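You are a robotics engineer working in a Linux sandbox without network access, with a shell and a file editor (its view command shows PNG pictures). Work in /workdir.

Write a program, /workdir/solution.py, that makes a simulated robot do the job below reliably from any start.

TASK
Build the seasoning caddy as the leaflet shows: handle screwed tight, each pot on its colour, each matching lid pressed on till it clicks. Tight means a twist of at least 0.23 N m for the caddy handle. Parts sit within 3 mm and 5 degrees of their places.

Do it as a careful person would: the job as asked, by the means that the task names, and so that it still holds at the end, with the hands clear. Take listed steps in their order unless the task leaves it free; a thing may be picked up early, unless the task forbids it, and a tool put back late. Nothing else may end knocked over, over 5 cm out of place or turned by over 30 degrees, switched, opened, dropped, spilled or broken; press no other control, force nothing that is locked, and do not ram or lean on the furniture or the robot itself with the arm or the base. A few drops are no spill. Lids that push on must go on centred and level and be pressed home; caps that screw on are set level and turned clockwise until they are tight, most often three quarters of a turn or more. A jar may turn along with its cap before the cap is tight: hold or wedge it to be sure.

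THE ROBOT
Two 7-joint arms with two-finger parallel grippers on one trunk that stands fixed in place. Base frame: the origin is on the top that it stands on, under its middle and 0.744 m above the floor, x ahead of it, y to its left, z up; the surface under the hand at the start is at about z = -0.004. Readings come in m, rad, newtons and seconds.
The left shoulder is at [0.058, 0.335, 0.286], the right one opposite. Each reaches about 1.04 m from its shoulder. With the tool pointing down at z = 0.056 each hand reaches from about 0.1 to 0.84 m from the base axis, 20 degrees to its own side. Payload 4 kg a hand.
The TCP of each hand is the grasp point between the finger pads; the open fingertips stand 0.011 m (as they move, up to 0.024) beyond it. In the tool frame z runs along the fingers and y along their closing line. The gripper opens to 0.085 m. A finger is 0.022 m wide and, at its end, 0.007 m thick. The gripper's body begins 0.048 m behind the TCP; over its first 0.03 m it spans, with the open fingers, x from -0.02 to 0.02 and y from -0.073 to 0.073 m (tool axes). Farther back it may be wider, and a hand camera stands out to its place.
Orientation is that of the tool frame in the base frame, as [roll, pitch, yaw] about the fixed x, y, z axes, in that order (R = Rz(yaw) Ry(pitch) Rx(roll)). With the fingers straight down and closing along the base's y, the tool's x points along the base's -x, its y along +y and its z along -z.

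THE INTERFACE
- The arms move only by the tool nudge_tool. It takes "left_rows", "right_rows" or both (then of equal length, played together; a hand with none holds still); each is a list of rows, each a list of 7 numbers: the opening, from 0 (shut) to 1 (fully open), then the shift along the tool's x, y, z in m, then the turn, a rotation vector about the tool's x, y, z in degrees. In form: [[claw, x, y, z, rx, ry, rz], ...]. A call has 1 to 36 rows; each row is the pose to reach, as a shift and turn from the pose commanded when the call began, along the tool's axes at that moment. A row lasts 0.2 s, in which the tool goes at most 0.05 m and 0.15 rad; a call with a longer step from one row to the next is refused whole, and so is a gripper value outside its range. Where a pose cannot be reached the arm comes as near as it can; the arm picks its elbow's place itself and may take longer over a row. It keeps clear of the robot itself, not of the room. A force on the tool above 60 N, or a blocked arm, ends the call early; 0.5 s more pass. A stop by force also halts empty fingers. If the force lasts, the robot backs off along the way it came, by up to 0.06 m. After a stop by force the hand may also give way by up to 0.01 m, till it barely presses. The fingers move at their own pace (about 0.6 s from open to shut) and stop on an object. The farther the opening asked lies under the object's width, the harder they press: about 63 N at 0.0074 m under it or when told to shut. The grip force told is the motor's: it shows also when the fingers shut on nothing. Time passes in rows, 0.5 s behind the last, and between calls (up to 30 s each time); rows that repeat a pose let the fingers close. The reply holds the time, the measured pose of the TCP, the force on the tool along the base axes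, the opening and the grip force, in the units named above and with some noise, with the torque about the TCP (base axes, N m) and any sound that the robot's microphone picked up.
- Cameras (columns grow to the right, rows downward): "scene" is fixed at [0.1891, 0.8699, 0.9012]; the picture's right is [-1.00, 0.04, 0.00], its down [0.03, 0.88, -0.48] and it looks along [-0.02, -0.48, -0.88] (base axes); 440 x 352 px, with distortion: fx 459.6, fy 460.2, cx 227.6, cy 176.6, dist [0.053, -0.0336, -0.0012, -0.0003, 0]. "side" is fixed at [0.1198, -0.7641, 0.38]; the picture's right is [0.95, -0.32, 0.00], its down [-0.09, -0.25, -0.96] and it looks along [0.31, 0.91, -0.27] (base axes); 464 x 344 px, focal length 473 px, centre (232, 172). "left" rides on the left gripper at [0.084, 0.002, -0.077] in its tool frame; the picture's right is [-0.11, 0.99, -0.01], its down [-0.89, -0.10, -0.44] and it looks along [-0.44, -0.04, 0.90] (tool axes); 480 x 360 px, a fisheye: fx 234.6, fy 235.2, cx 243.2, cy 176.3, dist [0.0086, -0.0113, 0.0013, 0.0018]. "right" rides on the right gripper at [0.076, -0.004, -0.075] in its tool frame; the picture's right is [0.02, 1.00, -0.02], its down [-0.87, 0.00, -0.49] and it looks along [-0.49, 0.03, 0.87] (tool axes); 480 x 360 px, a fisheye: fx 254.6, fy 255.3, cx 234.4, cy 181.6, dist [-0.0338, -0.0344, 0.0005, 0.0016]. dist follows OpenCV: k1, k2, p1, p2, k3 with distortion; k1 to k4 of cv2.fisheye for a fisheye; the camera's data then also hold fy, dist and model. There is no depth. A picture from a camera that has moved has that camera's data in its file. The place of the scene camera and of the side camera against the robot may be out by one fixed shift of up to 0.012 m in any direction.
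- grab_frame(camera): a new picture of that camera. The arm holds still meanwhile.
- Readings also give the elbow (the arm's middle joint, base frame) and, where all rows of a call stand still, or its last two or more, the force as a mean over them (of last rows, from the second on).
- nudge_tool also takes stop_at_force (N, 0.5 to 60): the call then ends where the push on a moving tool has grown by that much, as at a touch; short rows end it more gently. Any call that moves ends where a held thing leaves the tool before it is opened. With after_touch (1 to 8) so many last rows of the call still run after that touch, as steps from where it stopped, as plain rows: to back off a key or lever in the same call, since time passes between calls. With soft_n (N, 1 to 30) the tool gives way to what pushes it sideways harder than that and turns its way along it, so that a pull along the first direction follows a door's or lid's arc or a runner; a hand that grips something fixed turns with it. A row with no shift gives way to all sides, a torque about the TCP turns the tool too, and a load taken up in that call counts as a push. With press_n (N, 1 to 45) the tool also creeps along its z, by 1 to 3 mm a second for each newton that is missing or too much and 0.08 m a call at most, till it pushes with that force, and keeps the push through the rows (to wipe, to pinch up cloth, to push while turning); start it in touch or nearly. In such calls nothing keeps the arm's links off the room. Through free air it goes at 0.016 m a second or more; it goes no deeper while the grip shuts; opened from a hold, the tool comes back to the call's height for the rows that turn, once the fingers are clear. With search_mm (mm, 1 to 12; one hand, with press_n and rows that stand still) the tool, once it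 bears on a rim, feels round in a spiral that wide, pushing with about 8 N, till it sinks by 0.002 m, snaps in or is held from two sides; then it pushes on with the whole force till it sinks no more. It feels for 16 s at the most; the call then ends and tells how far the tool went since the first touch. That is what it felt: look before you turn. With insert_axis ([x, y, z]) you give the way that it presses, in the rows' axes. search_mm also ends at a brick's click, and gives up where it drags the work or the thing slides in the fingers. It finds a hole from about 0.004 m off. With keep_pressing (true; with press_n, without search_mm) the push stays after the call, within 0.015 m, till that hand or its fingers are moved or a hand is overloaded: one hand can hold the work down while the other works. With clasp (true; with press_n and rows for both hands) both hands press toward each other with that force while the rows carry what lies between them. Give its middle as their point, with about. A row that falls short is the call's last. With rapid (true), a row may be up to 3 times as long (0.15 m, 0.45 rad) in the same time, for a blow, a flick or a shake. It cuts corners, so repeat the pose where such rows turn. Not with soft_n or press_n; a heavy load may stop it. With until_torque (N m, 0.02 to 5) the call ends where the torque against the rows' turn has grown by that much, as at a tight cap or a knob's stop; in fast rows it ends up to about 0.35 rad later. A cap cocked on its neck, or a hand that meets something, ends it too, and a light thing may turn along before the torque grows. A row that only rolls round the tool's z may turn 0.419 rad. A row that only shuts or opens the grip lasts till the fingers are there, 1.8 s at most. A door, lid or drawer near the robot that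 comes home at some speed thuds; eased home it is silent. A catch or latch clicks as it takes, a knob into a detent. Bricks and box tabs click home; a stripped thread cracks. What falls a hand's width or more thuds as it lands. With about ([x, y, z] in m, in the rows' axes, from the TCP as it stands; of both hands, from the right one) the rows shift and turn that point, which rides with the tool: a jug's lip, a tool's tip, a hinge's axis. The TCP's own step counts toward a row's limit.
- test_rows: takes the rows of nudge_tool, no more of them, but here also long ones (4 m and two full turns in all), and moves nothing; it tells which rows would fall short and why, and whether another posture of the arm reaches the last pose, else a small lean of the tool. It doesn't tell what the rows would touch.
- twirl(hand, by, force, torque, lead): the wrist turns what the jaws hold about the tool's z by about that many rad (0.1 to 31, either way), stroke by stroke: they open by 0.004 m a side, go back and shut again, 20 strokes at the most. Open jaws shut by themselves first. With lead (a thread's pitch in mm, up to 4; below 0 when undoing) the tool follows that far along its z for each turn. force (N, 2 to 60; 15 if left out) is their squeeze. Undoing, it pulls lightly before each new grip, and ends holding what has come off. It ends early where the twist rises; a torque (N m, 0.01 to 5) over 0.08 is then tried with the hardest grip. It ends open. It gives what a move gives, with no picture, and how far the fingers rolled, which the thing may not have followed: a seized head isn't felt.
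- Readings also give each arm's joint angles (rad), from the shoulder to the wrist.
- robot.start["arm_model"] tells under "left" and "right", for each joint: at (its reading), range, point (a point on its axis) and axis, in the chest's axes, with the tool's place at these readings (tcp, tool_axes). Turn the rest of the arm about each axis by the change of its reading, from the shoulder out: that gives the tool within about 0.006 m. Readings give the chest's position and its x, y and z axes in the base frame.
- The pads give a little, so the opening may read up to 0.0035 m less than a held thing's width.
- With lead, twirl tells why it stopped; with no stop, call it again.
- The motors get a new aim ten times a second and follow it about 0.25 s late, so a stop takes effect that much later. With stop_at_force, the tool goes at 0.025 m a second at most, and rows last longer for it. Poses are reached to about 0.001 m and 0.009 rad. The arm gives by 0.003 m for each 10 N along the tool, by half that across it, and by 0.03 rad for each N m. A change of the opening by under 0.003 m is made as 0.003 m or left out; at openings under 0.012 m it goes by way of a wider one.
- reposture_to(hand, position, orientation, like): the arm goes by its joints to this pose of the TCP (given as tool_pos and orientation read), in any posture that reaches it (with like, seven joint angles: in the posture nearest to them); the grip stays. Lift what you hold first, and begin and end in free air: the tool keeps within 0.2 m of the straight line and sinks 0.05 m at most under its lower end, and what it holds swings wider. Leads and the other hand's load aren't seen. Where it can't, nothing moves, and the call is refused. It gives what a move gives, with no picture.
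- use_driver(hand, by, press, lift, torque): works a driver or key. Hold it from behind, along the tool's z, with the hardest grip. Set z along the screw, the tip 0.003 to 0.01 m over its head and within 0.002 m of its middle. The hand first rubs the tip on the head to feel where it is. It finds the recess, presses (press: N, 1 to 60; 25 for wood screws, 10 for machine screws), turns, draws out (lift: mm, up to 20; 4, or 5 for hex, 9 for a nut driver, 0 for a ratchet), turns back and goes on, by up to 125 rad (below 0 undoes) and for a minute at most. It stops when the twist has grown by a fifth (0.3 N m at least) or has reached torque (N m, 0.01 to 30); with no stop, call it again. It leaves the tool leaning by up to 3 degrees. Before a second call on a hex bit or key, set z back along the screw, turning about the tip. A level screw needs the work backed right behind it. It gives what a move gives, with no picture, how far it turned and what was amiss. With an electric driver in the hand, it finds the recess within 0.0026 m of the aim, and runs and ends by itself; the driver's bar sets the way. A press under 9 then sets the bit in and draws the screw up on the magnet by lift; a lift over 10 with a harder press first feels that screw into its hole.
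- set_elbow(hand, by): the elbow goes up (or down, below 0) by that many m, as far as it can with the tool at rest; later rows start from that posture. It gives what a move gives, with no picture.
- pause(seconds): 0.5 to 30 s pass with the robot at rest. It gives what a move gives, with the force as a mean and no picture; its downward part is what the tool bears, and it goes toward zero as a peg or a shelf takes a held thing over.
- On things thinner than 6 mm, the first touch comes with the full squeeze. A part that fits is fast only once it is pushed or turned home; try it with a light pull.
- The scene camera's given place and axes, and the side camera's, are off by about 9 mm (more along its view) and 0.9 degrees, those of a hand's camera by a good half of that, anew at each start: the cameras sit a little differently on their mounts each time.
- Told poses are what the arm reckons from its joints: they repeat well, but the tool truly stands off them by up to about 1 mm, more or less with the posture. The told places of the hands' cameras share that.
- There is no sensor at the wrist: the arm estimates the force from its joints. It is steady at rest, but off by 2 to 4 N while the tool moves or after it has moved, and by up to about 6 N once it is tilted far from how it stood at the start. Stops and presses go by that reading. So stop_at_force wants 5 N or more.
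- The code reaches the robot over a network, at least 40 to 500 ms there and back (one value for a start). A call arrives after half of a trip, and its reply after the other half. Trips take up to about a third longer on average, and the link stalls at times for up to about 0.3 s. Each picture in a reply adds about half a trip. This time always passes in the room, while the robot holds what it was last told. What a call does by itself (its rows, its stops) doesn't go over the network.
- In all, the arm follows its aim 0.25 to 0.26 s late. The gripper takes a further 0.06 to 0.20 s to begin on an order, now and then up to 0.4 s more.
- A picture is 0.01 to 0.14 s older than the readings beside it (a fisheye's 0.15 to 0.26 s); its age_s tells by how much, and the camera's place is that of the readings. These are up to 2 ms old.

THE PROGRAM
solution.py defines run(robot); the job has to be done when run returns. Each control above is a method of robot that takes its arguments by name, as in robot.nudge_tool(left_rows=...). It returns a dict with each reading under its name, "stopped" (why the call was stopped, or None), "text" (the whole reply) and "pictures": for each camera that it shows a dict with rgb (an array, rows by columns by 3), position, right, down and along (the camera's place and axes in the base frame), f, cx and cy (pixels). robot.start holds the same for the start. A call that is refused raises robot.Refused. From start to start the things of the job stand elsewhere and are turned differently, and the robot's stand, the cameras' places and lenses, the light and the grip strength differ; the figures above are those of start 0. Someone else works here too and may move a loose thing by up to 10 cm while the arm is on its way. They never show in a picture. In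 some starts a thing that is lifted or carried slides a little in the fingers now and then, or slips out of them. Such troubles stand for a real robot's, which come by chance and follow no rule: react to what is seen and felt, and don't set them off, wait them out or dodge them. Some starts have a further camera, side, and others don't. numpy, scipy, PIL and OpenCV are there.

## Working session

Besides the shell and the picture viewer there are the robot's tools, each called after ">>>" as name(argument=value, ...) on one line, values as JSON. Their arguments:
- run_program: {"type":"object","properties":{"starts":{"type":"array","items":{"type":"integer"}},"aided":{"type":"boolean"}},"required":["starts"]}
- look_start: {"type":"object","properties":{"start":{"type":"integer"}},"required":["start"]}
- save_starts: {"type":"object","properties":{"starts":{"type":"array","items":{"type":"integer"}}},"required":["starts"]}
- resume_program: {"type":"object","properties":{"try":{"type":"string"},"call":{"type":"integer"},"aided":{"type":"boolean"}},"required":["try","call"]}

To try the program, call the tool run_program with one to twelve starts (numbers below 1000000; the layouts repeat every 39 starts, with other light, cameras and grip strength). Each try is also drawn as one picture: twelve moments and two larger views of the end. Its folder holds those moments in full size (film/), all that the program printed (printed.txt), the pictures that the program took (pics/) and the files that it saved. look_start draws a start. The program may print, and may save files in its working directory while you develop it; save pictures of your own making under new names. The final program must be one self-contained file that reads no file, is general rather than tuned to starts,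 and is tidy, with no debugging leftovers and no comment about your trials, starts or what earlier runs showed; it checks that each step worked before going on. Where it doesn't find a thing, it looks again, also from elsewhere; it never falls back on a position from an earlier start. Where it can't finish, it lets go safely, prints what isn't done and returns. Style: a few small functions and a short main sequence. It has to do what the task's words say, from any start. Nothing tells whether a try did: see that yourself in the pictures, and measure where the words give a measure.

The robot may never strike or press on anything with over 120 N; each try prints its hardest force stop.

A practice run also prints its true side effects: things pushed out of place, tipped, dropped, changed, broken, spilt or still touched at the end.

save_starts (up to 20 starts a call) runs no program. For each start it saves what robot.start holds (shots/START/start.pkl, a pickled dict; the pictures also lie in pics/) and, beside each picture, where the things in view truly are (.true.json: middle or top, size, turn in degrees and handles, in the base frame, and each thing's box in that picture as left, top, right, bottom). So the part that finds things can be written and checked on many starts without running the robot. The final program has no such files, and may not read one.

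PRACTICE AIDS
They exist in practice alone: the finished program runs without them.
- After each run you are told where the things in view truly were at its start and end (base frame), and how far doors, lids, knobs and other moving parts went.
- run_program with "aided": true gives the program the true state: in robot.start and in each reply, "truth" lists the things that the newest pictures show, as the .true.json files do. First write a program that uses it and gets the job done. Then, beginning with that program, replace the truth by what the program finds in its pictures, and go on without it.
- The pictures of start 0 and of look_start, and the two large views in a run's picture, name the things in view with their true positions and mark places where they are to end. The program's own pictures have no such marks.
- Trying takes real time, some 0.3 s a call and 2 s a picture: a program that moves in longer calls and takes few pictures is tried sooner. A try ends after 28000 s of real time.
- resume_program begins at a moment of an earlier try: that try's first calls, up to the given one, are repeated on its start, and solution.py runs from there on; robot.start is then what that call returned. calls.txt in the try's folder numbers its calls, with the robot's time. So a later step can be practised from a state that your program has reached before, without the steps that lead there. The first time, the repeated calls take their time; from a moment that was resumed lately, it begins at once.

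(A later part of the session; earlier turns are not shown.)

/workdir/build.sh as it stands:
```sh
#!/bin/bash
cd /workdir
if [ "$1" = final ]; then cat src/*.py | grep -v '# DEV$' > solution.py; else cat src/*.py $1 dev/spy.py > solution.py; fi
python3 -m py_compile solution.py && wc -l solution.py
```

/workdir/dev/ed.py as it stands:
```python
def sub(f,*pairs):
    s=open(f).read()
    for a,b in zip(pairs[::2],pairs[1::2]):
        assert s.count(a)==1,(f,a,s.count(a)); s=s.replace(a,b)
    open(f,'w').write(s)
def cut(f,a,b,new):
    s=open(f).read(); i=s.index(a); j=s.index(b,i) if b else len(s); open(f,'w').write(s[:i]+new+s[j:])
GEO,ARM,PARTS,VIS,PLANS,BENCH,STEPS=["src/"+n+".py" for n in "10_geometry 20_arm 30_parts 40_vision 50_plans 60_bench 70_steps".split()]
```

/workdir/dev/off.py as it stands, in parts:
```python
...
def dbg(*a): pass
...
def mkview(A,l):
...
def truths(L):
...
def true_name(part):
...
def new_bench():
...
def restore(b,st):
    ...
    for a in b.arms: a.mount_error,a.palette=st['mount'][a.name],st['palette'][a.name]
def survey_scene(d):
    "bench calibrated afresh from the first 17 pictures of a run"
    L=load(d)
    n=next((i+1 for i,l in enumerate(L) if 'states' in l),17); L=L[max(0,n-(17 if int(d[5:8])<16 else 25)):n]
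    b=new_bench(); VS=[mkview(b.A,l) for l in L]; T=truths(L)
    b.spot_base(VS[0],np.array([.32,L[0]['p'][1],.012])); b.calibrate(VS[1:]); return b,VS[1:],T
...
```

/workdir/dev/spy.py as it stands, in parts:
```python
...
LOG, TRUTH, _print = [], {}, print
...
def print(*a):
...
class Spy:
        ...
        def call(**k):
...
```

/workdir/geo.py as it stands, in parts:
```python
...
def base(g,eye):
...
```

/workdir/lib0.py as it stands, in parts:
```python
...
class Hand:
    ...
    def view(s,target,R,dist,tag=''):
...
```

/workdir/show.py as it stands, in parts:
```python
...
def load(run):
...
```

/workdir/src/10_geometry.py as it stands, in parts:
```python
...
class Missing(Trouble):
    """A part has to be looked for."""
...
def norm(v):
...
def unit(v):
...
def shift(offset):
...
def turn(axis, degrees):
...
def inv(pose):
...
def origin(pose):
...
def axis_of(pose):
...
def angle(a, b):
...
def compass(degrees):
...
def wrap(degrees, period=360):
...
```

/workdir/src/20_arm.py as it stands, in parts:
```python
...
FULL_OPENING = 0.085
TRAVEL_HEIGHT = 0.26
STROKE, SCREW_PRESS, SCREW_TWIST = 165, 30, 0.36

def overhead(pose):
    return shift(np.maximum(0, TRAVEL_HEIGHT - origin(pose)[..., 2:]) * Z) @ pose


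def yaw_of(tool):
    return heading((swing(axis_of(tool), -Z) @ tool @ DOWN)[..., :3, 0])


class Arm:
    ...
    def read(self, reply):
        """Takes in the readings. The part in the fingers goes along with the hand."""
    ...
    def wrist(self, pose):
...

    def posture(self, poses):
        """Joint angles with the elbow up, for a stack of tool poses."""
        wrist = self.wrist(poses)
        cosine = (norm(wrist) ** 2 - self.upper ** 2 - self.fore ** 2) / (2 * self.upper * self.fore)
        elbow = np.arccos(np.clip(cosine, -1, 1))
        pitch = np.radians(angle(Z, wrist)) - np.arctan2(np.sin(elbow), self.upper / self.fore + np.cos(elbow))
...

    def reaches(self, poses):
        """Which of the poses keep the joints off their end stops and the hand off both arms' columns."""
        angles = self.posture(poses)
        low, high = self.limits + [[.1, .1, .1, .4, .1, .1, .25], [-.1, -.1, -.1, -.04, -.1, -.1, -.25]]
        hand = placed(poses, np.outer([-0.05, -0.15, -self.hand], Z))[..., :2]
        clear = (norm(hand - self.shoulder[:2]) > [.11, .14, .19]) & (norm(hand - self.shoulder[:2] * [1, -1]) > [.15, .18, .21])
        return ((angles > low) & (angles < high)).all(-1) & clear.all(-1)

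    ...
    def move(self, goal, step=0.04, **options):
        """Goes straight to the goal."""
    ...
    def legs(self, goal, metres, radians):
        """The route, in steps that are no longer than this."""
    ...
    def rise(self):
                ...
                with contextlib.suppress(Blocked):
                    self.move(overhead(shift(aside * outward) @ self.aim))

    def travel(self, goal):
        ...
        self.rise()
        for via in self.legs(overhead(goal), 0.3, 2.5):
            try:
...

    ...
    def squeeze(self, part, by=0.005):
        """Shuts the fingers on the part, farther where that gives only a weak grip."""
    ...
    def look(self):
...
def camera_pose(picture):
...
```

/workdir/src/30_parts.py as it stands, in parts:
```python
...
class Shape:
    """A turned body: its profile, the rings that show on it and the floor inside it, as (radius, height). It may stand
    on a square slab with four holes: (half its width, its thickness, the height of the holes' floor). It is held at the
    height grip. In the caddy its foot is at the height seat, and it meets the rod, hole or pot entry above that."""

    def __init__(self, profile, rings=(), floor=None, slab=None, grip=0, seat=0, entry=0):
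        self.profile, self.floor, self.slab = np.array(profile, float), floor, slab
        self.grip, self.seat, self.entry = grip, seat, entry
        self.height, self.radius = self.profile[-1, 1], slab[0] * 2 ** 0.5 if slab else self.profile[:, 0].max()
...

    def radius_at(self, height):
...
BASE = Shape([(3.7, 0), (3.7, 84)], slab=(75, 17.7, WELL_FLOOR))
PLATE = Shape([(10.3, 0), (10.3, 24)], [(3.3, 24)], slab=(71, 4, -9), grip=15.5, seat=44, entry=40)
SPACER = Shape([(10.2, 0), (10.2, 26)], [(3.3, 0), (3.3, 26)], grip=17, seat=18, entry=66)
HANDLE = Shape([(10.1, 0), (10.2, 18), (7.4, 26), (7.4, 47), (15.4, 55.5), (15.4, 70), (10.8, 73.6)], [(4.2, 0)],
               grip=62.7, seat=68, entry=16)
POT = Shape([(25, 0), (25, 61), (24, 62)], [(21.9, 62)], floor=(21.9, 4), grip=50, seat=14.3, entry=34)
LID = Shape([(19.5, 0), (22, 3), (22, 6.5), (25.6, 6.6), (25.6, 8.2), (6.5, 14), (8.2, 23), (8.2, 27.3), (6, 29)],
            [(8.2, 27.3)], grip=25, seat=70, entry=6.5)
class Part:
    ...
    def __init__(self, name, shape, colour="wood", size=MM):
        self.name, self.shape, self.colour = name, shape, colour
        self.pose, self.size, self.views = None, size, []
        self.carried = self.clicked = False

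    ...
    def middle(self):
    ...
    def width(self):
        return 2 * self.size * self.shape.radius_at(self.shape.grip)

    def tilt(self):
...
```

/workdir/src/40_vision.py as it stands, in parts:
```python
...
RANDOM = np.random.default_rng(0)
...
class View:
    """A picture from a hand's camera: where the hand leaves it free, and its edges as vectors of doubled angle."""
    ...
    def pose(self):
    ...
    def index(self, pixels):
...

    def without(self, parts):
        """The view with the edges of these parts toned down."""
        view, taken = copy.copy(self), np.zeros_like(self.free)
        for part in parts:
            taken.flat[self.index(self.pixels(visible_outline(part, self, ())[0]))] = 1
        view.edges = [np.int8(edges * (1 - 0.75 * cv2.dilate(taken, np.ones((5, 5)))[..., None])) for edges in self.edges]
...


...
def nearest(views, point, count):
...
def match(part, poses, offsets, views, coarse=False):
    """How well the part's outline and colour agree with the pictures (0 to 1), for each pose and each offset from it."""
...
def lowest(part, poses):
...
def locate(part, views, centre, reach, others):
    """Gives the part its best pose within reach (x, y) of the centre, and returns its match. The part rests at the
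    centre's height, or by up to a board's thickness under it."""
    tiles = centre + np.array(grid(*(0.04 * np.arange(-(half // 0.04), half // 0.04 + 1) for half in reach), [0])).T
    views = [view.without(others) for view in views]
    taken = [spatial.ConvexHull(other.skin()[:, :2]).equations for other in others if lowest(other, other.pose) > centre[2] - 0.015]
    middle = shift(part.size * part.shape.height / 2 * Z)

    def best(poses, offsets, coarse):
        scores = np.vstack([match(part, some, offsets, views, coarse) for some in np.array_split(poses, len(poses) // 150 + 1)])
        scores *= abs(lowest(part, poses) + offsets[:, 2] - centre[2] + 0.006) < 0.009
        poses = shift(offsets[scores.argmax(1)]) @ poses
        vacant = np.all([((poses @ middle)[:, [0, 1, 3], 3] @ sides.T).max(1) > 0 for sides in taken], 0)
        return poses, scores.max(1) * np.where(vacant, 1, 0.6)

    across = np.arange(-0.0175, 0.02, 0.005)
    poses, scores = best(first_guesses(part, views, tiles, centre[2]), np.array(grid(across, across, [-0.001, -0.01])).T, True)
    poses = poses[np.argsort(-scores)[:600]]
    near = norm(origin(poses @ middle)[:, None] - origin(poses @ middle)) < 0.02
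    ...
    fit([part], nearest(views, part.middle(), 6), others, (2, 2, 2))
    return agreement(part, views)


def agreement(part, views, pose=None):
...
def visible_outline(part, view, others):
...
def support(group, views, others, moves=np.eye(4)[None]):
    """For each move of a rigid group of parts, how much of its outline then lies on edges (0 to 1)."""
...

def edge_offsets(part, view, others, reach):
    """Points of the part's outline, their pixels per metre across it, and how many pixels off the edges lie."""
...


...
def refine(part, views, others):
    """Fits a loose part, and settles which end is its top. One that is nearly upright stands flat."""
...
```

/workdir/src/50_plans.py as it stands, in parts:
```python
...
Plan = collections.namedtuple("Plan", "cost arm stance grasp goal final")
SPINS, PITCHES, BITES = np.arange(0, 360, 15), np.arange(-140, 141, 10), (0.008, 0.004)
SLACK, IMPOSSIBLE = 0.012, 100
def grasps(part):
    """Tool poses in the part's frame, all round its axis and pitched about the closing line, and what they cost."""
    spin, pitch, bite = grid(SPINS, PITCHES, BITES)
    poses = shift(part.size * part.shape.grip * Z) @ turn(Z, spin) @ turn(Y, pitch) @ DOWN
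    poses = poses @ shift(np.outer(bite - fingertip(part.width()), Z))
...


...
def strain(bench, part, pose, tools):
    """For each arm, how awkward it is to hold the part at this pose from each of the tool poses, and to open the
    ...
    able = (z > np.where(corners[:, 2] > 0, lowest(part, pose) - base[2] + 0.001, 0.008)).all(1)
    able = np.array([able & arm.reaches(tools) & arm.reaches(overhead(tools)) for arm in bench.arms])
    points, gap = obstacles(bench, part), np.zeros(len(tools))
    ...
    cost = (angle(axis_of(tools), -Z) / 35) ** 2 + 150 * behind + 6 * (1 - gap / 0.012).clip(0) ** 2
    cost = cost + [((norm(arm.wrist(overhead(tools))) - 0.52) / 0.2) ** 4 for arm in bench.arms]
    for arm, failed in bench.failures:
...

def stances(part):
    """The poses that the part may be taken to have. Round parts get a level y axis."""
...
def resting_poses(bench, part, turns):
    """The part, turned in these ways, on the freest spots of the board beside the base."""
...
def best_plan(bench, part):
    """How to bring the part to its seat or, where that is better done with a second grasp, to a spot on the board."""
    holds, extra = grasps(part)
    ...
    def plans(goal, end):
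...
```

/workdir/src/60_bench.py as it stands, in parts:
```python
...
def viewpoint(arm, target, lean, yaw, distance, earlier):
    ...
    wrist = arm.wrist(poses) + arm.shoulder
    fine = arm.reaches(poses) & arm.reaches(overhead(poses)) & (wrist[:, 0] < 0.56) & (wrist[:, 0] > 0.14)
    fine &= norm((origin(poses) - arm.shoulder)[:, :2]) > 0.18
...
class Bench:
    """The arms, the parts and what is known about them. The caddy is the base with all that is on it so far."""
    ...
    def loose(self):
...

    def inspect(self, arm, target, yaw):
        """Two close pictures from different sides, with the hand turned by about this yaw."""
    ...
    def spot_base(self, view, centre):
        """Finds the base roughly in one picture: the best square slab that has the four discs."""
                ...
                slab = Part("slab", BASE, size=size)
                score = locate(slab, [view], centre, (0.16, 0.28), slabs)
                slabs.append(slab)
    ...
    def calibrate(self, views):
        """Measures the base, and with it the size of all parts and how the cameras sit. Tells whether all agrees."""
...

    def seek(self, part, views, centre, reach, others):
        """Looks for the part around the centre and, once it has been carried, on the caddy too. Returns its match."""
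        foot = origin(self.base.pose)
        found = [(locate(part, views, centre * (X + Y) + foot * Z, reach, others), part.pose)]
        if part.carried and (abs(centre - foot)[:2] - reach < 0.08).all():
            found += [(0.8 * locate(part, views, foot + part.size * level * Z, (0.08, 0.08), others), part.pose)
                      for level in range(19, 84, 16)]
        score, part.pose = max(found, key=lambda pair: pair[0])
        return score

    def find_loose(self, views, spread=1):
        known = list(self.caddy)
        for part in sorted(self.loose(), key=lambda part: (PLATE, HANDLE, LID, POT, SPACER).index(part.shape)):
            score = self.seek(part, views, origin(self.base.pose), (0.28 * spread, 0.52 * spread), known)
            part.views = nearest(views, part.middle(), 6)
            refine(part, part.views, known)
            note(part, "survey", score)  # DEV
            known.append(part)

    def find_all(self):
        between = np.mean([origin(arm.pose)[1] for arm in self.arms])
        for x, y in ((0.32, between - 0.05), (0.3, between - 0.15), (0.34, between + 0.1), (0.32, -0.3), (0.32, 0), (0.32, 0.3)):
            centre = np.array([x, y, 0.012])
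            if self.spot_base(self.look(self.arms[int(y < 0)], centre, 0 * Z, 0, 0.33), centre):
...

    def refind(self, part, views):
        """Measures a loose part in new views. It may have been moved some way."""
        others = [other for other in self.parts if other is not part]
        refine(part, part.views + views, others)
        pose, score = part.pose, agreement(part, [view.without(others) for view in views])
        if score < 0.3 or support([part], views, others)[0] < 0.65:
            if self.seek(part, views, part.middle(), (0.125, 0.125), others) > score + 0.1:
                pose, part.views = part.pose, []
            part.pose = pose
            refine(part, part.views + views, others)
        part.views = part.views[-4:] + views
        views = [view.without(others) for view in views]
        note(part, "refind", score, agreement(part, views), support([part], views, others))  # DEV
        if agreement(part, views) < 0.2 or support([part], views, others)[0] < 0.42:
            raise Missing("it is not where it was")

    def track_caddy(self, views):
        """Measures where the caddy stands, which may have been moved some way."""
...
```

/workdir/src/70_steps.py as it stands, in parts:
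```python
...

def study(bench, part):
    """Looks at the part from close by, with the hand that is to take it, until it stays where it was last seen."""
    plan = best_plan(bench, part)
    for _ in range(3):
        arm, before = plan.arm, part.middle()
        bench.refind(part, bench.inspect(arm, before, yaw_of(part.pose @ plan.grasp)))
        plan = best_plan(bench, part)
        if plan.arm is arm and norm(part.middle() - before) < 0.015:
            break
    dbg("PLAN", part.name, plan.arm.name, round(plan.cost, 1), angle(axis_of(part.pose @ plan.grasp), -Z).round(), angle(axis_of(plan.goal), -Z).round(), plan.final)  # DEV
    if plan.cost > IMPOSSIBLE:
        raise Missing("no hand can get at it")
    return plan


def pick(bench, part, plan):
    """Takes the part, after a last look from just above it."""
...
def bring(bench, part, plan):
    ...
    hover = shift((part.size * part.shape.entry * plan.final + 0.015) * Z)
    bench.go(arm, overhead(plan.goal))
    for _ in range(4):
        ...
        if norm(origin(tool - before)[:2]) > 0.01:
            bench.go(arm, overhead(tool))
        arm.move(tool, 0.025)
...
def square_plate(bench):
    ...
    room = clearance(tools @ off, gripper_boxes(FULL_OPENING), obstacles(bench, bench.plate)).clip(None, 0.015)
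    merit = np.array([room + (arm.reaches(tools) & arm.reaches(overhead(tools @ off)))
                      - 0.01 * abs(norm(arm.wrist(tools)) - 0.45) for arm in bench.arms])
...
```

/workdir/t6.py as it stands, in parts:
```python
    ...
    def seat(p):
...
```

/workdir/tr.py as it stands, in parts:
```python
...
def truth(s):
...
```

View /workdir/v/a.png

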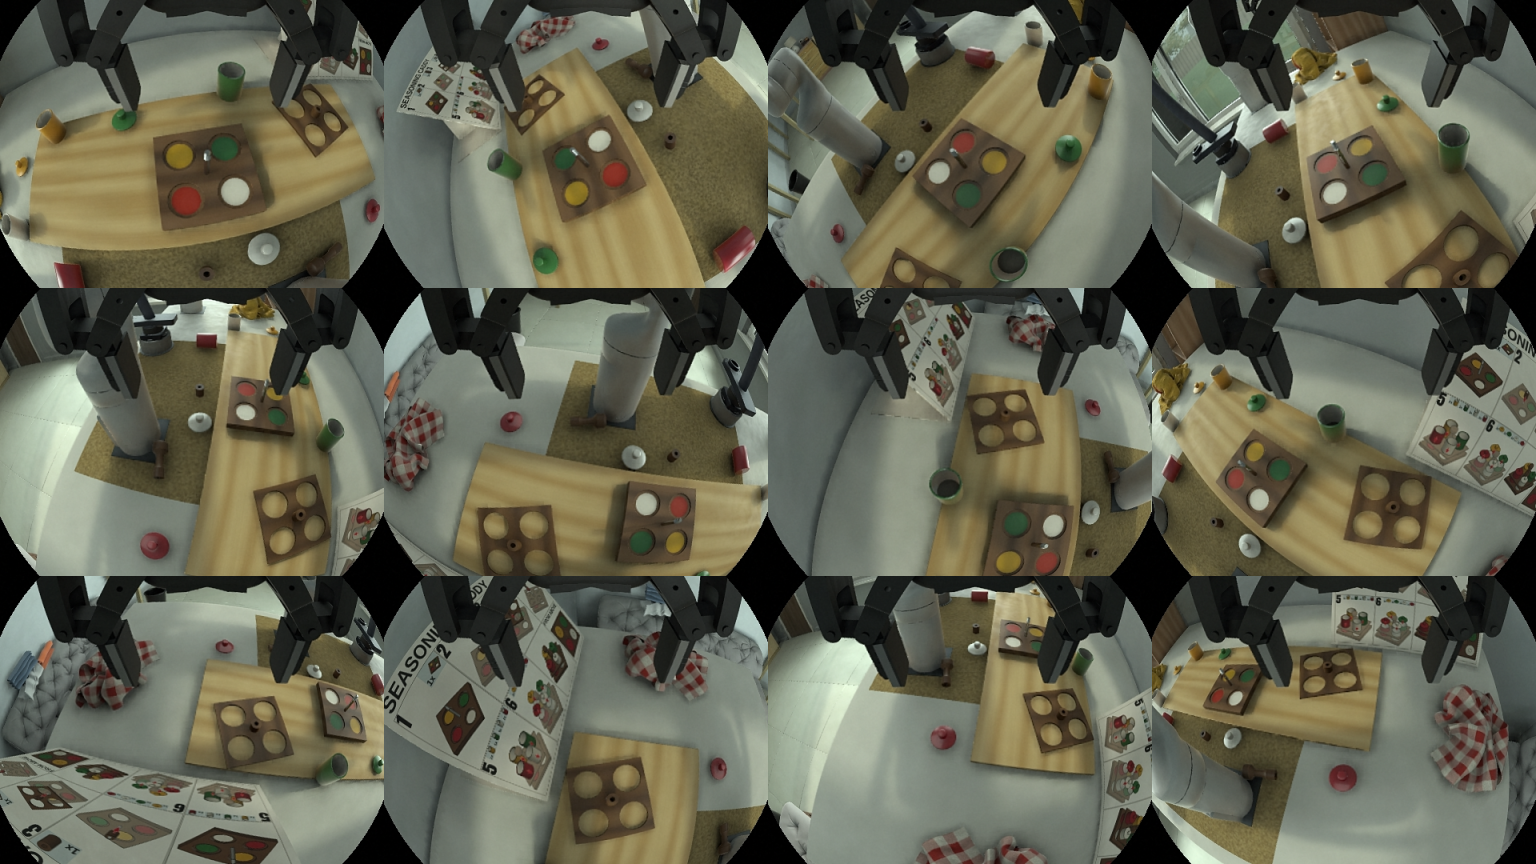

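```bash
cd /workdir && python3 - <<'E'
exec(open('dev/ed.py').read())
import re
cut(ARM,'def overhead','def yaw_of','')
sub(ARM,'''    def posture(self''','''    def overhead(self, pose):
        """The pose lifted to the travel height and drawn back from the arm's column."""
        out = (origin(pose) - self.shoulder) * (X + Y)
        return shift((TRAVEL_HEIGHT - origin(pose)).clip(0) * Z + unit(out) * (0.16 - norm(out)[..., None]).clip(0)) @ pose

    def posture(self''','[.11, .14, .19]','[.09, .12, .19]',
'''        """Which of the poses keep the joints off their end stops and the hand off both arms' columns."""
''','''        """Which of the poses, also when lifted, keep the joints off their end stops and the hand off both columns."""
        poses = np.array([poses, self.overhead(poses)])
''','.all(-1) & clear.all(-1)','.all((0, 2)) & clear.all((0, 2))','self.move(overhead(','self.move(self.overhead(','self.legs(overhead(','self.legs(self.overhead(')
sub(PLANS,' & arm.reaches(overhead(tools))','','arm.wrist(overhead(tools))','arm.wrist(arm.overhead(tools))','part.shape.grip * Z','part.grip * Z')
sub(BENCH,' & arm.reaches(overhead(poses))','')
sub(STEPS,'overhead(plan.goal)','arm.overhead(plan.goal)','overhead(tool))','arm.overhead(tool))','(arm.reaches(tools) & arm.reaches(overhead(tools @ off)))','(arm.reaches(tools) & arm.reaches(tools @ off))','part.shape.grip * Z','part.grip * Z')
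sub(PARTS,'grip=0, seat','grips=(0,), seat','self.grip, self.seat, self.entry = grip, seat, entry','self.grips, self.seat, self.entry = grips, seat, entry',
'grip=15.5','grips=[15.5]','grip=17','grips=[17]','grip=62.7','grips=[62.7, 36, 9]','grip=50','grips=[50, 31, 12]','grip=25','grips=[25]',
'self.shape.radius_at(self.shape.grip)','self.shape.radius_at(self.grip)','self.pose, self.size, self.views = None, size, []','self.pose, self.size, self.grip, self.views = None, size, shape.grips[0], []',
'''It is held at the
    height grip. In the caddy its foot is at the height seat, and it meets the rod, hole or pot entry above that."""''',
'''It can be held at the
    heights grips, and is put on by the first. In the caddy its foot is at the height seat, and it meets the rod, hole
    or pot entry above that."""')
sub(PLANS,'"cost arm stance grasp goal final"','"cost arm stance grip grasp goal final"')
cut(PLANS,'def best_plan',None,'''def plans(bench, part, grip, goals, final):
    """For each of the goals, the best way to bring the part there while it is held at this height."""
    part.grip, turns = grip, 4 if part.shape.slab else len(SPINS)
    holds, extra = grasps(part)
    costs = lambda pose: (strain(bench, part, pose, pose @ holds) + extra / 2).reshape(len(bench.arms), turns, -1)
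    starts, seated = [(stance, costs(stance)) for stance in stances(part)], costs(bench.seat(part))
    for goal in goals:
        end = costs(goal)
        onward = 0 if final else 2 + np.min(end.min(1) + seated.min(1)) if grip == part.shape.grips[0] else 12
        for stance, start in starts:
            total = start[:, :, None] + end[:, None]
            hand, taken, given, kind = np.unravel_index(total.argmin(), total.shape)
            first, last = holds.reshape(turns, -1, 4, 4)[[taken, given], kind]
            yield Plan(total.min() + onward, bench.arms[hand], stance, grip, first, goal @ last, final)


def best_plan(bench, part):
    """How to bring the part to its seat or, where that is better done with a second grasp, to a spot on the board."""
    found, rests = list(plans(bench, part, part.shape.grips[0], [bench.seat(part)], True)), turn(Z, [0])
    for good, grip in zip((9, 16, 20, 20), part.shape.grips[:1] + part.shape.grips):
        if min(plan.cost for plan in found) > good:
            found += plans(bench, part, grip, resting_poses(bench, part, rests), False)
        if part.shape not in (PLATE, LID):
            rests = np.vstack([rests[:1], turn(Z, np.arange(0, 360, 60)) @ turn(Y, 88)])
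    plan = min(found, key=lambda plan: plan.cost)
    part.pose, part.grip = plan.stance, plan.grip
    return plan
''')
E
./build.sh; python3 t6.py "[23,33,5,10]" 0;  python3 t6.py "[23,33,5,10]" 180
cat > t7.py <<'E'
exec(open('dev/off.py').read())
import json
def pics_scene(d,s):
    b=new_bench(); VS=[]
    st=pickle.load(open(f'shots/{s}/start.pkl','rb')); b=Bench(types.SimpleNamespace(start=st)); b.A={a.name:a for a in b.arms}; b.P={p.name:p for p in b.parts}
    for f in sorted(glob.glob(d+'/pics/*.png')):
        n=f.split('_')[-1][:-4]
        if n not in b.A or '/000_' in f: continue
        pic=json.load(open(f[:-3]+'json')); pic['rgb']=cv2.imread(f)[...,::-1].copy(); a=b.A[n]; a.pose=camera_pose(pic)@inv(a.mount); VS.append(View(a,pic))
    return b,VS[:25]
if __name__=='__main__':
  from tr import truth
  for s in eval(sys.argv[1]):
    b,VS=pics_scene(f'runs/016_start{s}',s); T=truth(s); o=[]
    def note(p,what,sc):
        t=T[true_name(p)]; e=(p.middle()-t['centre'])*1e3
        o.append(f'{sc:.2f}'[1:] if norm(e)<5 and min(abs(p.tilt()-t['tilt']),abs(180-p.tilt()-t['tilt']) if p.shape is SPACER else 99)<8 else f'BAD({p.name} {sc:.2f} {e.round()} {p.tilt():.0f}/{t["tilt"]})')
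    print(s,len(VS),b.spot_base(VS[0],np.array([.32,origin(VS[0].pose)[1],.012])), b.calibrate(VS[1:]))
    b.find_loose(VS[1:]); print(*o)
    for p in b.parts[1:]:
        for k in range(3):
            pl=best_plan(b,p)
            if pl.cost>7: print('  ',p.name,f"{pl.arm.name[0]}{angle(axis_of(p.pose@pl.grasp),-Z):.0f}/{angle(axis_of(pl.goal),-Z):.0f}:{pl.cost:.0f}",pl.grip,pl.final)
            p.pose=pl.goal@inv(pl.grasp)
            if pl.final: break
  import resource; print(resource.getrusage(0).ru_maxrss/1e3)
E
(python3 t7.py "[23,33,0,8]" > o0.txt 2>&1 & python3 t7.py "[10,37,19,14]" > o1.txt 2>&1; wait); cat o0.txt o1.txt
```

```text
1410 solution.py
23  l r r84/0:1000 r r40/50:9>r0/0:1 l l r r l r40/40:11 3
33 * r30/30:6 r r35/50:8>l0/0:0 r l l l9/10:13 r r r l 2
5  l r l15/80:14>r0/0:0 l r r l l l l r 1
10  l l r16/90:13 l l l20/20:6 l20/20:5 l l l l40/40:12 1
23  l r r84/0:1000 r r0/2:15>r59/30:8 l l r r l r40/40:11 3
33 * r30/30:6 r r35/50:8>l0/0:0 r l l l9/10:13 r r r l 2
5  l0/0:6 r l34/50:5 l r r l r l l r 1
10  l l r36/60:7 l l l20/20:6 l20/20:5 l l l l40/40:12 1
23 25 True True
.88 .54 .80 .72 .63 .87 .55 .49 .57 .59 .64
Traceback (most recent call last):
  File "/workdir/t7.py", line 23, in <module>
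    if pl.cost>7: print('  ',p.name,f"{pl.arm.name[0]}{angle(axis_of(p.pose@pl.grasp),-Z):.0f}/{angle(axis_of(pl.goal),-Z):.0f}:{pl.cost:.0f}",pl.grip,pl.final)
                                                                                                                                               ^^^^^^^
AttributeError: 'Plan' object has no attribute 'grip'. Did you mean: 'grasp'?
10 23 True True
.93 .58 .75 .85 .71 .91 .54 .56 .49 .61 .79
Traceback (most recent call last):
  File "/workdir/t7.py", line 23, in <module>
    if pl.cost>7: print('  ',p.name,f"{pl.arm.name[0]}{angle(axis_of(p.pose@pl.grasp),-Z):.0f}/{angle(axis_of(pl.goal),-Z):.0f}:{pl.cost:.0f}",pl.grip,pl.final)
                                                                                                                                               ^^^^^^^
AttributeError: 'Plan' object has no attribute 'grip'. Did you mean: 'grasp'?  File "<stdin>", line 53
    ''')
    ^
SyntaxError: unterminated triple-quoted string literal (detected at line 53)
```

```bash
cd /workdir && python3 - <<'E'
exec(open('dev/ed.py').read())
cut(ARM,'def overhead','def yaw_of','')
new='''    def overhead(self, pose):
        """The pose lifted to the travel height and drawn back from the arm's column."""
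        out = (origin(pose) - self.shoulder) * (X + Y)
        return shift((TRAVEL_HEIGHT - origin(pose)).clip(0) * Z + unit(out) * (0.16 - norm(out)[..., None]).clip(0)) @ pose

'''
sub(ARM,'    def posture(self',new+'    def posture(self','[.11, .14, .19]','[.09, .12, .19]',
'Which of the poses keep','Which of the poses, also when lifted, keep',
'both arms\' columns."""\n','both columns."""\n        poses = np.array([poses, self.overhead(poses)])\n',
'.all(-1) & clear.all(-1)','.all((0, 2)) & clear.all((0, 2))','self.move(overhead(','self.move(self.overhead(','self.legs(overhead(','self.legs(self.overhead(')
sub(PLANS,' & arm.reaches(overhead(tools))','','arm.wrist(overhead(tools))','arm.wrist(arm.overhead(tools))','part.shape.grip * Z','part.grip * Z')
sub(BENCH,' & arm.reaches(overhead(poses))','')
sub(STEPS,'overhead(plan.goal)','arm.overhead(plan.goal)','overhead(tool))','arm.overhead(tool))','(arm.reaches(tools) & arm.reaches(overhead(tools @ off)))','(arm.reaches(tools) & arm.reaches(tools @ off))','part.shape.grip * Z','part.grip * Z')
sub(PARTS,'grip=0, seat','grips=(0,), seat','self.grip, self.seat, self.entry = grip, seat, entry','self.grips, self.seat, self.entry = grips, seat, entry',
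'grip=15.5','grips=[15.5]','grip=17','grips=[17]','grip=62.7','grips=[62.7, 36, 9]','grip=50','grips=[50, 31, 12]','grip=25','grips=[25]',
'self.shape.radius_at(self.shape.grip)','self.shape.radius_at(self.grip)','self.pose, self.size, self.views = None, size, []','self.pose, self.size, self.grip, self.views = None, size, shape.grips[0], []',
'It is held at the\n    height grip.','It can be held at\n    the heights grips, and is put on by the first.','the rod, hole or pot entry','the rod,\n    hole or pot entry')
sub(PLANS,'"cost arm stance grasp goal final"','"cost arm stance grip grasp goal final"')
new='''def plans(bench, part, grip, goals, final):
    """For each of the goals, the best way to bring the part there while it is held at this height."""
    part.grip, turns = grip, 4 if part.shape.slab else len(SPINS)
    holds, extra = grasps(part)
    costs = lambda pose: (strain(bench, part, pose, pose @ holds) + extra / 2).reshape(len(bench.arms), turns, -1)
    starts, seated = [(stance, costs(stance)) for stance in stances(part)], costs(bench.seat(part))
    for goal in goals:
        end = costs(goal)
        onward = 0 if final else 2 + np.min(end.min(1) + seated.min(1)) if grip == part.shape.grips[0] else 12
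        for stance, start in starts:
            total = start[:, :, None] + end[:, None]
            hand, taken, given, kind = np.unravel_index(total.argmin(), total.shape)
            first, last = holds.reshape(turns, -1, 4, 4)[[taken, given], kind]
            yield Plan(total.min() + onward, bench.arms[hand], stance, grip, first, goal @ last, final)


def best_plan(bench, part):
    """How to bring the part to its seat or, where that is better done with a second grasp, to a spot on the board."""
    found, rests = list(plans(bench, part, part.shape.grips[0], [bench.seat(part)], True)), turn(Z, [0])
    for good, grip in zip((9, 16, 20, 20), part.shape.grips[:1] + part.shape.grips):
        if min(plan.cost for plan in found) > good:
            found += plans(bench, part, grip, resting_poses(bench, part, rests), False)
        if part.shape not in (PLATE, LID):
            rests = np.vstack([rests[:1], turn(Z, np.arange(0, 360, 60)) @ turn(Y, 88)])
    plan = min(found, key=lambda plan: plan.cost)
    part.pose, part.grip = plan.stance, plan.grip
    return plan
'''
cut(PLANS,'def best_plan',None,new)
E
./build.sh; (python3 t7.py "[23,33,0,8]" > o0.txt 2>&1 & python3 t7.py "[10,37,19,14]" > o1.txt 2>&1; wait); cat o0.txt o1.txt
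```

```text
1416 solution.py
23 25 True True
.88 .54 .80 .72 .63 .87 .55 .49 .57 .59 .64
   handle r36/32:25 36 False
   handle r8/80:10 62.7 True
   red pot r1/2:15 50 False
   red pot l59/30:8 50 True
   white lid r40/40:11 25 False
33 25 True True
.88 .44 .72 .86 .82 .68 .54 .55 .53 .60 .61
   spacer r30/30:7 17 True
   handle r27/60:9 62.7 True
   white pot l10/10:12 50 True
0 24 True True
.89 .60 .79 .76 .73 .91 .57 .60 .69 .76 .67
   handle r37/60:8 62.7 True
8 25 True True
.91 .45 .77 .60 .73 .84 .48 .53 .51 .54 .47
   spacer r26/60:9 17 True
   handle r21/70:8 62.7 True
462.616
10 23 True True
.93 .58 .75 .85 .71 .91 .54 .56 .49 .61 .79
   handle r27/70:8 62.7 True
   white lid l40/40:12 25 True
37 25 True True
.91 .76 .87 .72 .73 .85 .54 .57 .63 .68 .65
   handle r19/70:8 62.7 True
19 25 True True
.92 .43 .83 .75 .67 .80 .55 .51 .56 .53 .86
   handle r17/90:13 62.7 True
   yellow pot l10/10:9 50 True
14 25 True True
.88 .55 .82 .81 .83 .92 .52 .60 .50 .74 .64
295.388
```

```bash
cd /workdir && cat > t8.py <<'E'
import sys; sys.argv=['x']
__name__='x'
exec(open('t7.py').read())
import tracemalloc,resource
tracemalloc.start()
def m(t):
    a,b=tracemalloc.get_traced_memory(); print(t,a>>20,b>>20,resource.getrusage(0).ru_maxrss>>10,round(time.process_time())); tracemalloc.reset_peak()
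b,VS=pics_scene('runs/016_start23',23); m('views')
b.spot_base(VS[0],np.array([.32,origin(VS[0].pose)[1],.012])); m('spot'); b.calibrate(VS[1:]); m('cal'); b.find_loose(VS[1:]); m('loose')
best_plan(b,b.P['handle']); m('plan')
for p in b.parts: p.carried=p.name in('plate','handle','white pot')
b.find_loose(VS[1:],1.4); m('loose2')
b.base.pose=shift(.05*X)@b.base.pose; b.track_caddy(VS[1:3]); m('track')
E
python3 t8.py
```

```text
views 48 61 152 2
spot 49 65 157 2
cal 49 60 157 4
loose 82 144 263 40
plan 82 93 263 45
loose2 82 272 443 130
track 82 126 443 134
```

```bash
cd /workdir && python3 - <<'E'
exec(open('dev/ed.py').read())
cut(VIS,'    def best(poses','    across = np.arange','''    def best(poses, offsets, coarse):
        if len(poses) > 200:
            return map(np.concatenate, zip(*(best(half, offsets, coarse) for half in np.array_split(poses, 2))))
        scores = match(part, poses, offsets, views, coarse)
        scores *= abs(lowest(part, poses) + offsets[:, 2] - centre[2] + 0.006) < 0.009
        poses = shift(offsets[scores.argmax(1)]) @ poses
        vacant = np.all([((poses @ middle)[:, [0, 1, 3], 3] @ sides.T).max(1) > 0 for sides in taken], 0)
        return poses, scores.max(1) * np.where(vacant, 1, 0.6)

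''')
E
python3 t8.py
cat > t9.py <<'E'
"refind on logged close views: parts that are there (guess 5 cm off) and parts that are not"
exec(open('dev/off.py').read())
for run in sys.argv[1:]:
  L=load(run); b=new_bench(); pos=[];neg=[]; seen=set()
  for i,l in enumerate(L):
    for what,name,st in l.get('states',[]):
        if what not in('refind','SEAT') or (what,name) in seen: continue
        seen.add((what,name))
        restore(b,st); VS=[mkview(b.A,x) for x in L[i-1:i+1]]; T=truths(L[:i+1]); c=b.P[name].middle()
        far=[p for p in b.loose() if norm(p.middle()-c)>.21]
        for p in [b.P[name]]+[far[k] for k in RANDOM.permutation(len(far))[:2]]:
            restore(b,st); p.carried=True; p.views=[]; p.pose=shift(c+[.02,.03,.1]); out=[]
            def note(p,w,*a): out[:]=a
            try: b.refind(p,VS); ok='Y'
            except Missing: ok='n'
            e=norm(p.middle()-T[true_name(p)]['centre'])*1e3
            (pos if p.name==name else neg).append(f"{what[0]}:{p.name[:1]+p.name[-3:]} {ok} {out[1]:.2f}/{out[2][0]:.2f}"+(f" e{e:.0f}" if p.name==name and e>3 else ''))
  print(run,'POS','; '.join(pos)); print('NEG','; '.join(neg))
E
(python3 t9.py 16_31 > o0.txt 2>&1 & python3 t9.py 16_25 16_21 > o1.txt 2>&1; wait); cat o0.txt o1.txt
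```

```text
views 48 61 152 2
spot 53 71 164 3
cal 49 60 164 4
loose 267 283 388 40
plan 267 278 388 46
loose2 425 543 647 131
track 425 469 647 135
16_31 POS r:scer Y 0.64/0.69; S:scer n 0.22/0.34 e205; r:pate Y 0.91/0.99; S:pate Y 0.62/0.69; r:hdle Y 0.70/0.77; S:hdle n 0.25/0.32 e113; r:gpot Y 0.46/0.71; S:gpot n 0.20/0.37 e55; r:rpot Y 0.56/0.85; S:rpot Y 0.31/0.44 e8; r:ypot Y 0.54/0.80; S:ypot n 0.32/0.40 e148; r:wpot Y 0.67/0.73; S:wpot Y 0.29/0.43 e18; r:glid Y 0.84/0.95; S:glid n 0.02/0.06 e124; r:rlid Y 0.80/0.89; S:rlid n 0.06/0.50 e87; r:ylid Y 0.76/0.88; S:ylid n 0.26/0.29; r:wlid Y 0.77/0.77; S:wlid n 0.18/0.23
NEG r:ypot n 0.24/0.32; r:glid n 0.31/0.23; S:wpot Y 0.64/0.71; S:glid n 0.32/0.37; r:glid n 0.00/0.03; r:rpot n 0.20/0.31; S:ylid n 0.15/0.24; S:hdle n 0.20/0.34; r:glid n 0.02/0.03; r:ypot Y 0.21/0.46; S:ypot n 0.41/0.31; S:glid n 0.24/0.28; r:rpot Y 0.53/0.81; r:ylid n 0.16/0.27; S:ylid n 0.06/0.11; S:ypot n 0.17/0.40; r:rlid Y 0.27/0.47; r:ylid n 0.21/0.33; S:ypot n 0.23/0.41; S:wpot Y 0.56/0.71; r:ylid n 0.15/0.32; r:wlid n 0.12/0.19; S:glid n 0.13/0.50; S:ylid n 0.02/0.04; r:wlid n 0.21/0.28; r:rlid n 0.12/0.25; S:glid n 0.05/0.13; S:ylid n 0.16/0.29; r:ylid n 0.20/0.29; r:rlid n 0.03/0.08; S:ylid n 0.16/0.23; r:ylid n 0.20/0.33; r:wlid n 0.16/0.21; S:ylid n 0.17/0.27; r:wlid n 0.27/0.35; S:wlid Y 0.48/0.56
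16_25 POS r:scer Y 0.71/0.79; S:scer n 0.37/0.28 e11; r:pate Y 0.87/1.01; S:pate Y 0.52/0.64; r:hdle Y 0.52/0.69; S:hdle n 0.39/0.31 e202; r:gpot Y 0.57/0.79; S:gpot n 0.24/0.36 e5
NEG r:gpot n 0.14/0.67; r:wpot Y 0.42/0.42; S:wpot n 0.30/0.36; S:pate n 0.25/0.22; r:wpot n 0.28/0.38; r:ylid n 0.21/0.40; S:gpot n 0.15/0.27; S:wpot n 0.31/0.27; r:ylid n 0.22/0.40; r:rpot Y 0.21/0.52; S:rlid n 0.07/0.16; S:rpot Y 0.52/0.82; r:rlid n -0.00/0.02; r:glid n 0.20/0.11; S:rlid n 0.19/0.19; S:wpot n 0.26/0.31
16_21 POS r:scer Y 0.63/0.90; S:scer n 0.32/0.31 e77; r:pate Y 0.95/0.98; S:pate Y 0.65/0.68 e3; r:hdle Y 0.65/0.70 e13
NEG r:rlid Y 0.31/0.45; r:gpot n 0.15/0.23; S:pate n 0.10/0.05; S:wpot n 0.13/0.19; r:ypot n 0.16/0.33; r:rpot n 0.20/0.46; S:gpot n 0.16/0.34; S:ypot n 0.22/0.28; r:rpot n 0.12/0.18; r:wpot Y 0.37/0.66
```

```bash
cd /workdir && python3 - <<'E'
exec(open('dev/ed.py').read())
cut(VIS,'    def best(poses','    across = np.arange','''    def settle(poses, offsets, coarse):
        scores = match(part, poses, offsets, views, coarse)
        scores *= abs(lowest(part, poses) + offsets[:, 2] - centre[2] + 0.006) < 0.009
        poses = shift(offsets[scores.argmax(1)]) @ poses
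        vacant = np.all([((poses @ middle)[:, [0, 1, 3], 3] @ sides.T).max(1) > 0 for sides in taken], 0)
        return poses, scores.max(1) * np.where(vacant, 1, 0.6)

    def best(poses, *how):
        return map(np.concatenate, zip(*(settle(some, *how) for some in np.array_split(poses, len(poses) // 200 + 1))))

''')
sub(VIS,'    views = [view.without(others) for view in views]\n','',
'''    def without(self, parts):
        """The view with the edges of these parts toned down."""''','''    def without(self, parts, others):
        """The view with the edges of these parts toned down, as far as the others don't hide them."""''',
'visible_outline(part, self, ())','visible_outline(part, self, others)',
'''    return agreement(part, views)

''','''    return evidence(part, views, others)

''','def edge_offsets','''def evidence(part, views, others):
    """How plainly the views show the part at its pose (0 to 1)."""
    shown = support([part], nearest(views, part.middle(), 6), others)[0]
    return np.sqrt(max(0, shown) * max(0, agreement(part, views)))


def edge_offsets''','and returns its match. The part','and returns its evidence. The part')
cut(BENCH,'    def seek','    def find_all','''    def seek(self, part, views, centre, reach, others):
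        """Looks for the part around the centre and, once it has been carried, on the caddy too. Returns its evidence."""
        foot = origin(self.base.pose)
        found = [(locate(part, views, centre * (X + Y) + foot * Z, reach, others), part.pose)]
        if part.carried and (abs(centre - foot)[:2] - reach < 0.08).all():
            found += [(locate(part, views, foot + part.size * level * Z, (0.08, 0.08), others), part.pose)
                      for level in range(19, 84, 16)]
            part.pose = self.seat(part)
            found += [(evidence(part, views, others), part.pose)]
        score, part.pose = max(found, key=lambda pair: pair[0])
        return score

    def find_loose(self, views, spread=1):
        known, unexplained = list(self.caddy), [view.without(self.caddy, self.caddy) for view in views]
        for part in sorted(self.loose(), key=lambda part: (PLATE, HANDLE, LID, POT, SPACER).index(part.shape)):
            score = self.seek(part, unexplained, origin(self.base.pose), (0.28 * spread, 0.52 * spread), known)
            part.views = nearest(views, part.middle(), 6)
            refine(part, part.views, known)
            note(part, "survey", score)  # DEV
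            known.append(part)
            unexplained = [view.without([part], known) for view in unexplained]

''')
cut(BENCH,'    def refind','    def track_caddy','''    def refind(self, part, views):
        """Tells whether the last two views show the loose part where it was taken to be. If not, seeks it in all of them."""
        others = [other for other in self.parts if other is not part]
        unexplained = [view.without(others, others) for view in views]
        part.views = part.views[-6:] + views[-2:]
        refine(part, part.views, others)
        pose, score = part.pose, evidence(part, unexplained[-2:], others)
        note(part, "refind", score)  # DEV
        if score > 0.55 or self.seek(part, unexplained, part.middle(), (0.125, 0.125), others) < score + 0.12:
            part.pose = pose
            return score > 0.3
        part.views = list(views)
        refine(part, views, others)
        note(part, "SOUGHT", evidence(part, unexplained, others))  # DEV
        return False

''')
cut(BENCH,'    def inspect(','    def survey','''    def inspect(self, arm, target, yaw, earlier=()):
        """The earlier views and two close ones from new sides, with the hand turned by about this yaw."""
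        views, target = list(earlier), target * (X + Y) + (origin(self.base.pose) + 0.02) * Z
        for side in (-0.4, 0.4):
            views.append(self.look(arm, target, side * compass(yaw + 90), yaw, 0.19, views))
        return views

''')
sub(BENCH,'score = locate(slab, [view], centre','score = locate(slab, [view.without(slabs, ())], centre')
cut(STEPS,'def study','def pick','''def study(bench, part):
    """Looks at the part from close by, until the hand that is to take it sees it where it was seen before."""
    plan, views = best_plan(bench, part), []
    for attempt in range(4):
        arm = plan.arm
        views = bench.inspect(arm, part.middle(), yaw_of(part.pose @ plan.grasp), views[-4:])
        there, plan = bench.refind(part, views), best_plan(bench, part)
        dbg("PLAN", part.name, plan.arm.name, round(plan.cost, 1), angle(axis_of(part.pose @ plan.grasp), -Z).round(), angle(axis_of(plan.goal), -Z).round(), plan.grip, plan.final)  # DEV
        if there and (plan.arm is arm or attempt > 1) and plan.cost < IMPOSSIBLE:
            return plan
    raise Missing("no hand can get at it" if there else "it is not where it was")


''')
E
cat > t9.py <<'E'
"seek on logged close views: parts that are there (guess 5 cm off) and parts that are not"
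exec(open('dev/off.py').read())
for run in sys.argv[1:]:
  L=load(run); b=new_bench(); pos=[];neg=[]; seen=set()
  for i,l in enumerate(L):
    for what,name,st in l.get('states',[]):
        if what not in('refind','SEAT') or (what,name) in seen: continue
        seen.add((what,name))
        restore(b,st); VS=[mkview(b.A,x) for x in L[i-1:i+1]]; T=truths(L[:i+1]); c=b.P[name].middle()
        far=[p for p in b.loose() if norm(p.middle()-c)>.26]
        for p in [b.P[name]]+[far[k] for k in RANDOM.permutation(len(far))[:1]]:
            restore(b,st); O=[o for o in b.parts if o is not p]; e0=evidence(p,[v.without(O,O) for v in VS],O); p.carried=True; p.views=[]; p.pose=shift(c+[.02,.03,.1]); out=[]
            def note(p,w,*a): out[:]=a
            b.refind(p,VS)
            e=norm(p.middle()-T[true_name(p)]['centre'])*1e3
            (pos if p.name==name else neg).append(f"{what[0]}:{p.name[:1]+p.name[-3:]} {out[0]:.2f}"+(f" e{e:.0f}({e0:.2f})" if p.name==name and e>3 else ''))
  print(run,'POS','; '.join(pos)); print('NEG','; '.join(neg))
E
(python3 t9.py 16_31 > o0.txt 2>&1 & (python3 t8.py; python3 t9.py 16_25 16_21) > o1.txt 2>&1; wait); cat o0.txt o1.txt
```

```text
16_31 POS r:scer 0.67; S:scer 0.50 e74(0.46); r:pate 0.95; S:pate 0.65; r:hdle 0.73; S:hdle 0.39; r:gpot 0.57; S:gpot 0.28; r:rpot 0.69; S:rpot 0.48 e5(0.42); r:ypot 0.66; S:ypot 0.36 e156(0.31); r:wpot 0.70; S:wpot 0.46; r:glid 0.89; S:glid 0.22; r:rlid 0.84; S:rlid 0.31 e85(0.21); r:ylid 0.82; S:ylid 0.35; r:wlid 0.76; S:wlid 0.23
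NEG r:glid 0.27; S:ypot 0.36; r:wlid 0.25; S:ypot 0.34; r:gpot 0.23; S:ylid 0.24; r:wlid 0.45; S:ylid 0.08; r:wpot 0.44; S:ylid 0.20; r:ylid 0.29; S:ylid 0.32; r:ylid 0.18; S:ylid 0.08; r:rlid 0.05; S:ylid 0.15; r:wlid 0.27; S:ylid 0.29; r:wlid 0.33
views 48 61 151 1
spot 49 68 159 2
cal 49 60 159 3
loose 82 141 250 29
plan 82 93 250 34
loose2 82 141 250 91
track 82 126 268 94
16_25 POS r:scer 0.75; S:scer 0.43; r:pate 0.94; S:pate 0.58; r:hdle 0.59; S:hdle 0.56; r:gpot 0.68; S:gpot 0.34 e6(0.37)
NEG r:glid 0.57; S:wpot 0.30; r:rpot 0.24; S:rlid 0.28; r:rpot 0.33; S:gpot 0.21; r:glid 0.17; S:wpot 0.38
16_21 POS r:scer 0.75; S:scer 0.41; r:pate 0.96; S:pate 0.68 e3(0.68); r:hdle 0.68 e13(0.68)
NEG r:rlid 0.35; S:gpot 0.19; r:gpot 0.22; S:rlid 0.34; r:rpot 0.06
```

```bash
cd /workdir && python3 - <<'E'
exec(open('dev/ed.py').read())
sub(BENCH,'return score > 0.3\n','return score > (0.18 if norm(origin(pose - self.seat(part))) < 0.01 else 0.3)\n')
open('dev/spy.py','a').write('''    if TRUTH and turned[-1] < 15 and turned[-2] < STROKE - 10 and int(handle.size * 1e8) % 2:
        probe(arm, handle)


def probe(arm, handle):
    centre, out = origin(BENCH[0].base.pose), []
    def step(**k):
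        r = arm.call("nudge_tool", **{arm.name + "_rows": [[arm.opening / FULL_OPENING, 0, 0, 0, 0, 0, a] for a in (1, 2, 3, 3, 3)]}, **k)
        out.append(r[arm.name + "_ft_torque"][2])
    if angle(axis_of(arm.pose), -Z) > 3:
        return
    arm.squeeze(handle, 0.012)
    y0 = TRUTH["caddy base"]["yaw"]
    for i in range(12):
        step(press_n=30, keep_pressing=True)
        arm.robot.grab_frame(camera=arm.name)
        out.append((round(wrap(TRUTH["caddy base"]["yaw"] - y0)), round(wrap(TRUTH["caddy handle"]["yaw"] - TRUTH["caddy base"]["yaw"]))))
        if abs(out[-1][0]) > 7:
            break
    arm.aim = arm.pose
    arm.grip(handle.width() + SLACK)
    out.append("free")
    for i in range(3):
        step()
    dbg("PROBE", *out)
    arm.aim = arm.pose
''')
E
./build.sh
```

```text
1451 solution.py
```

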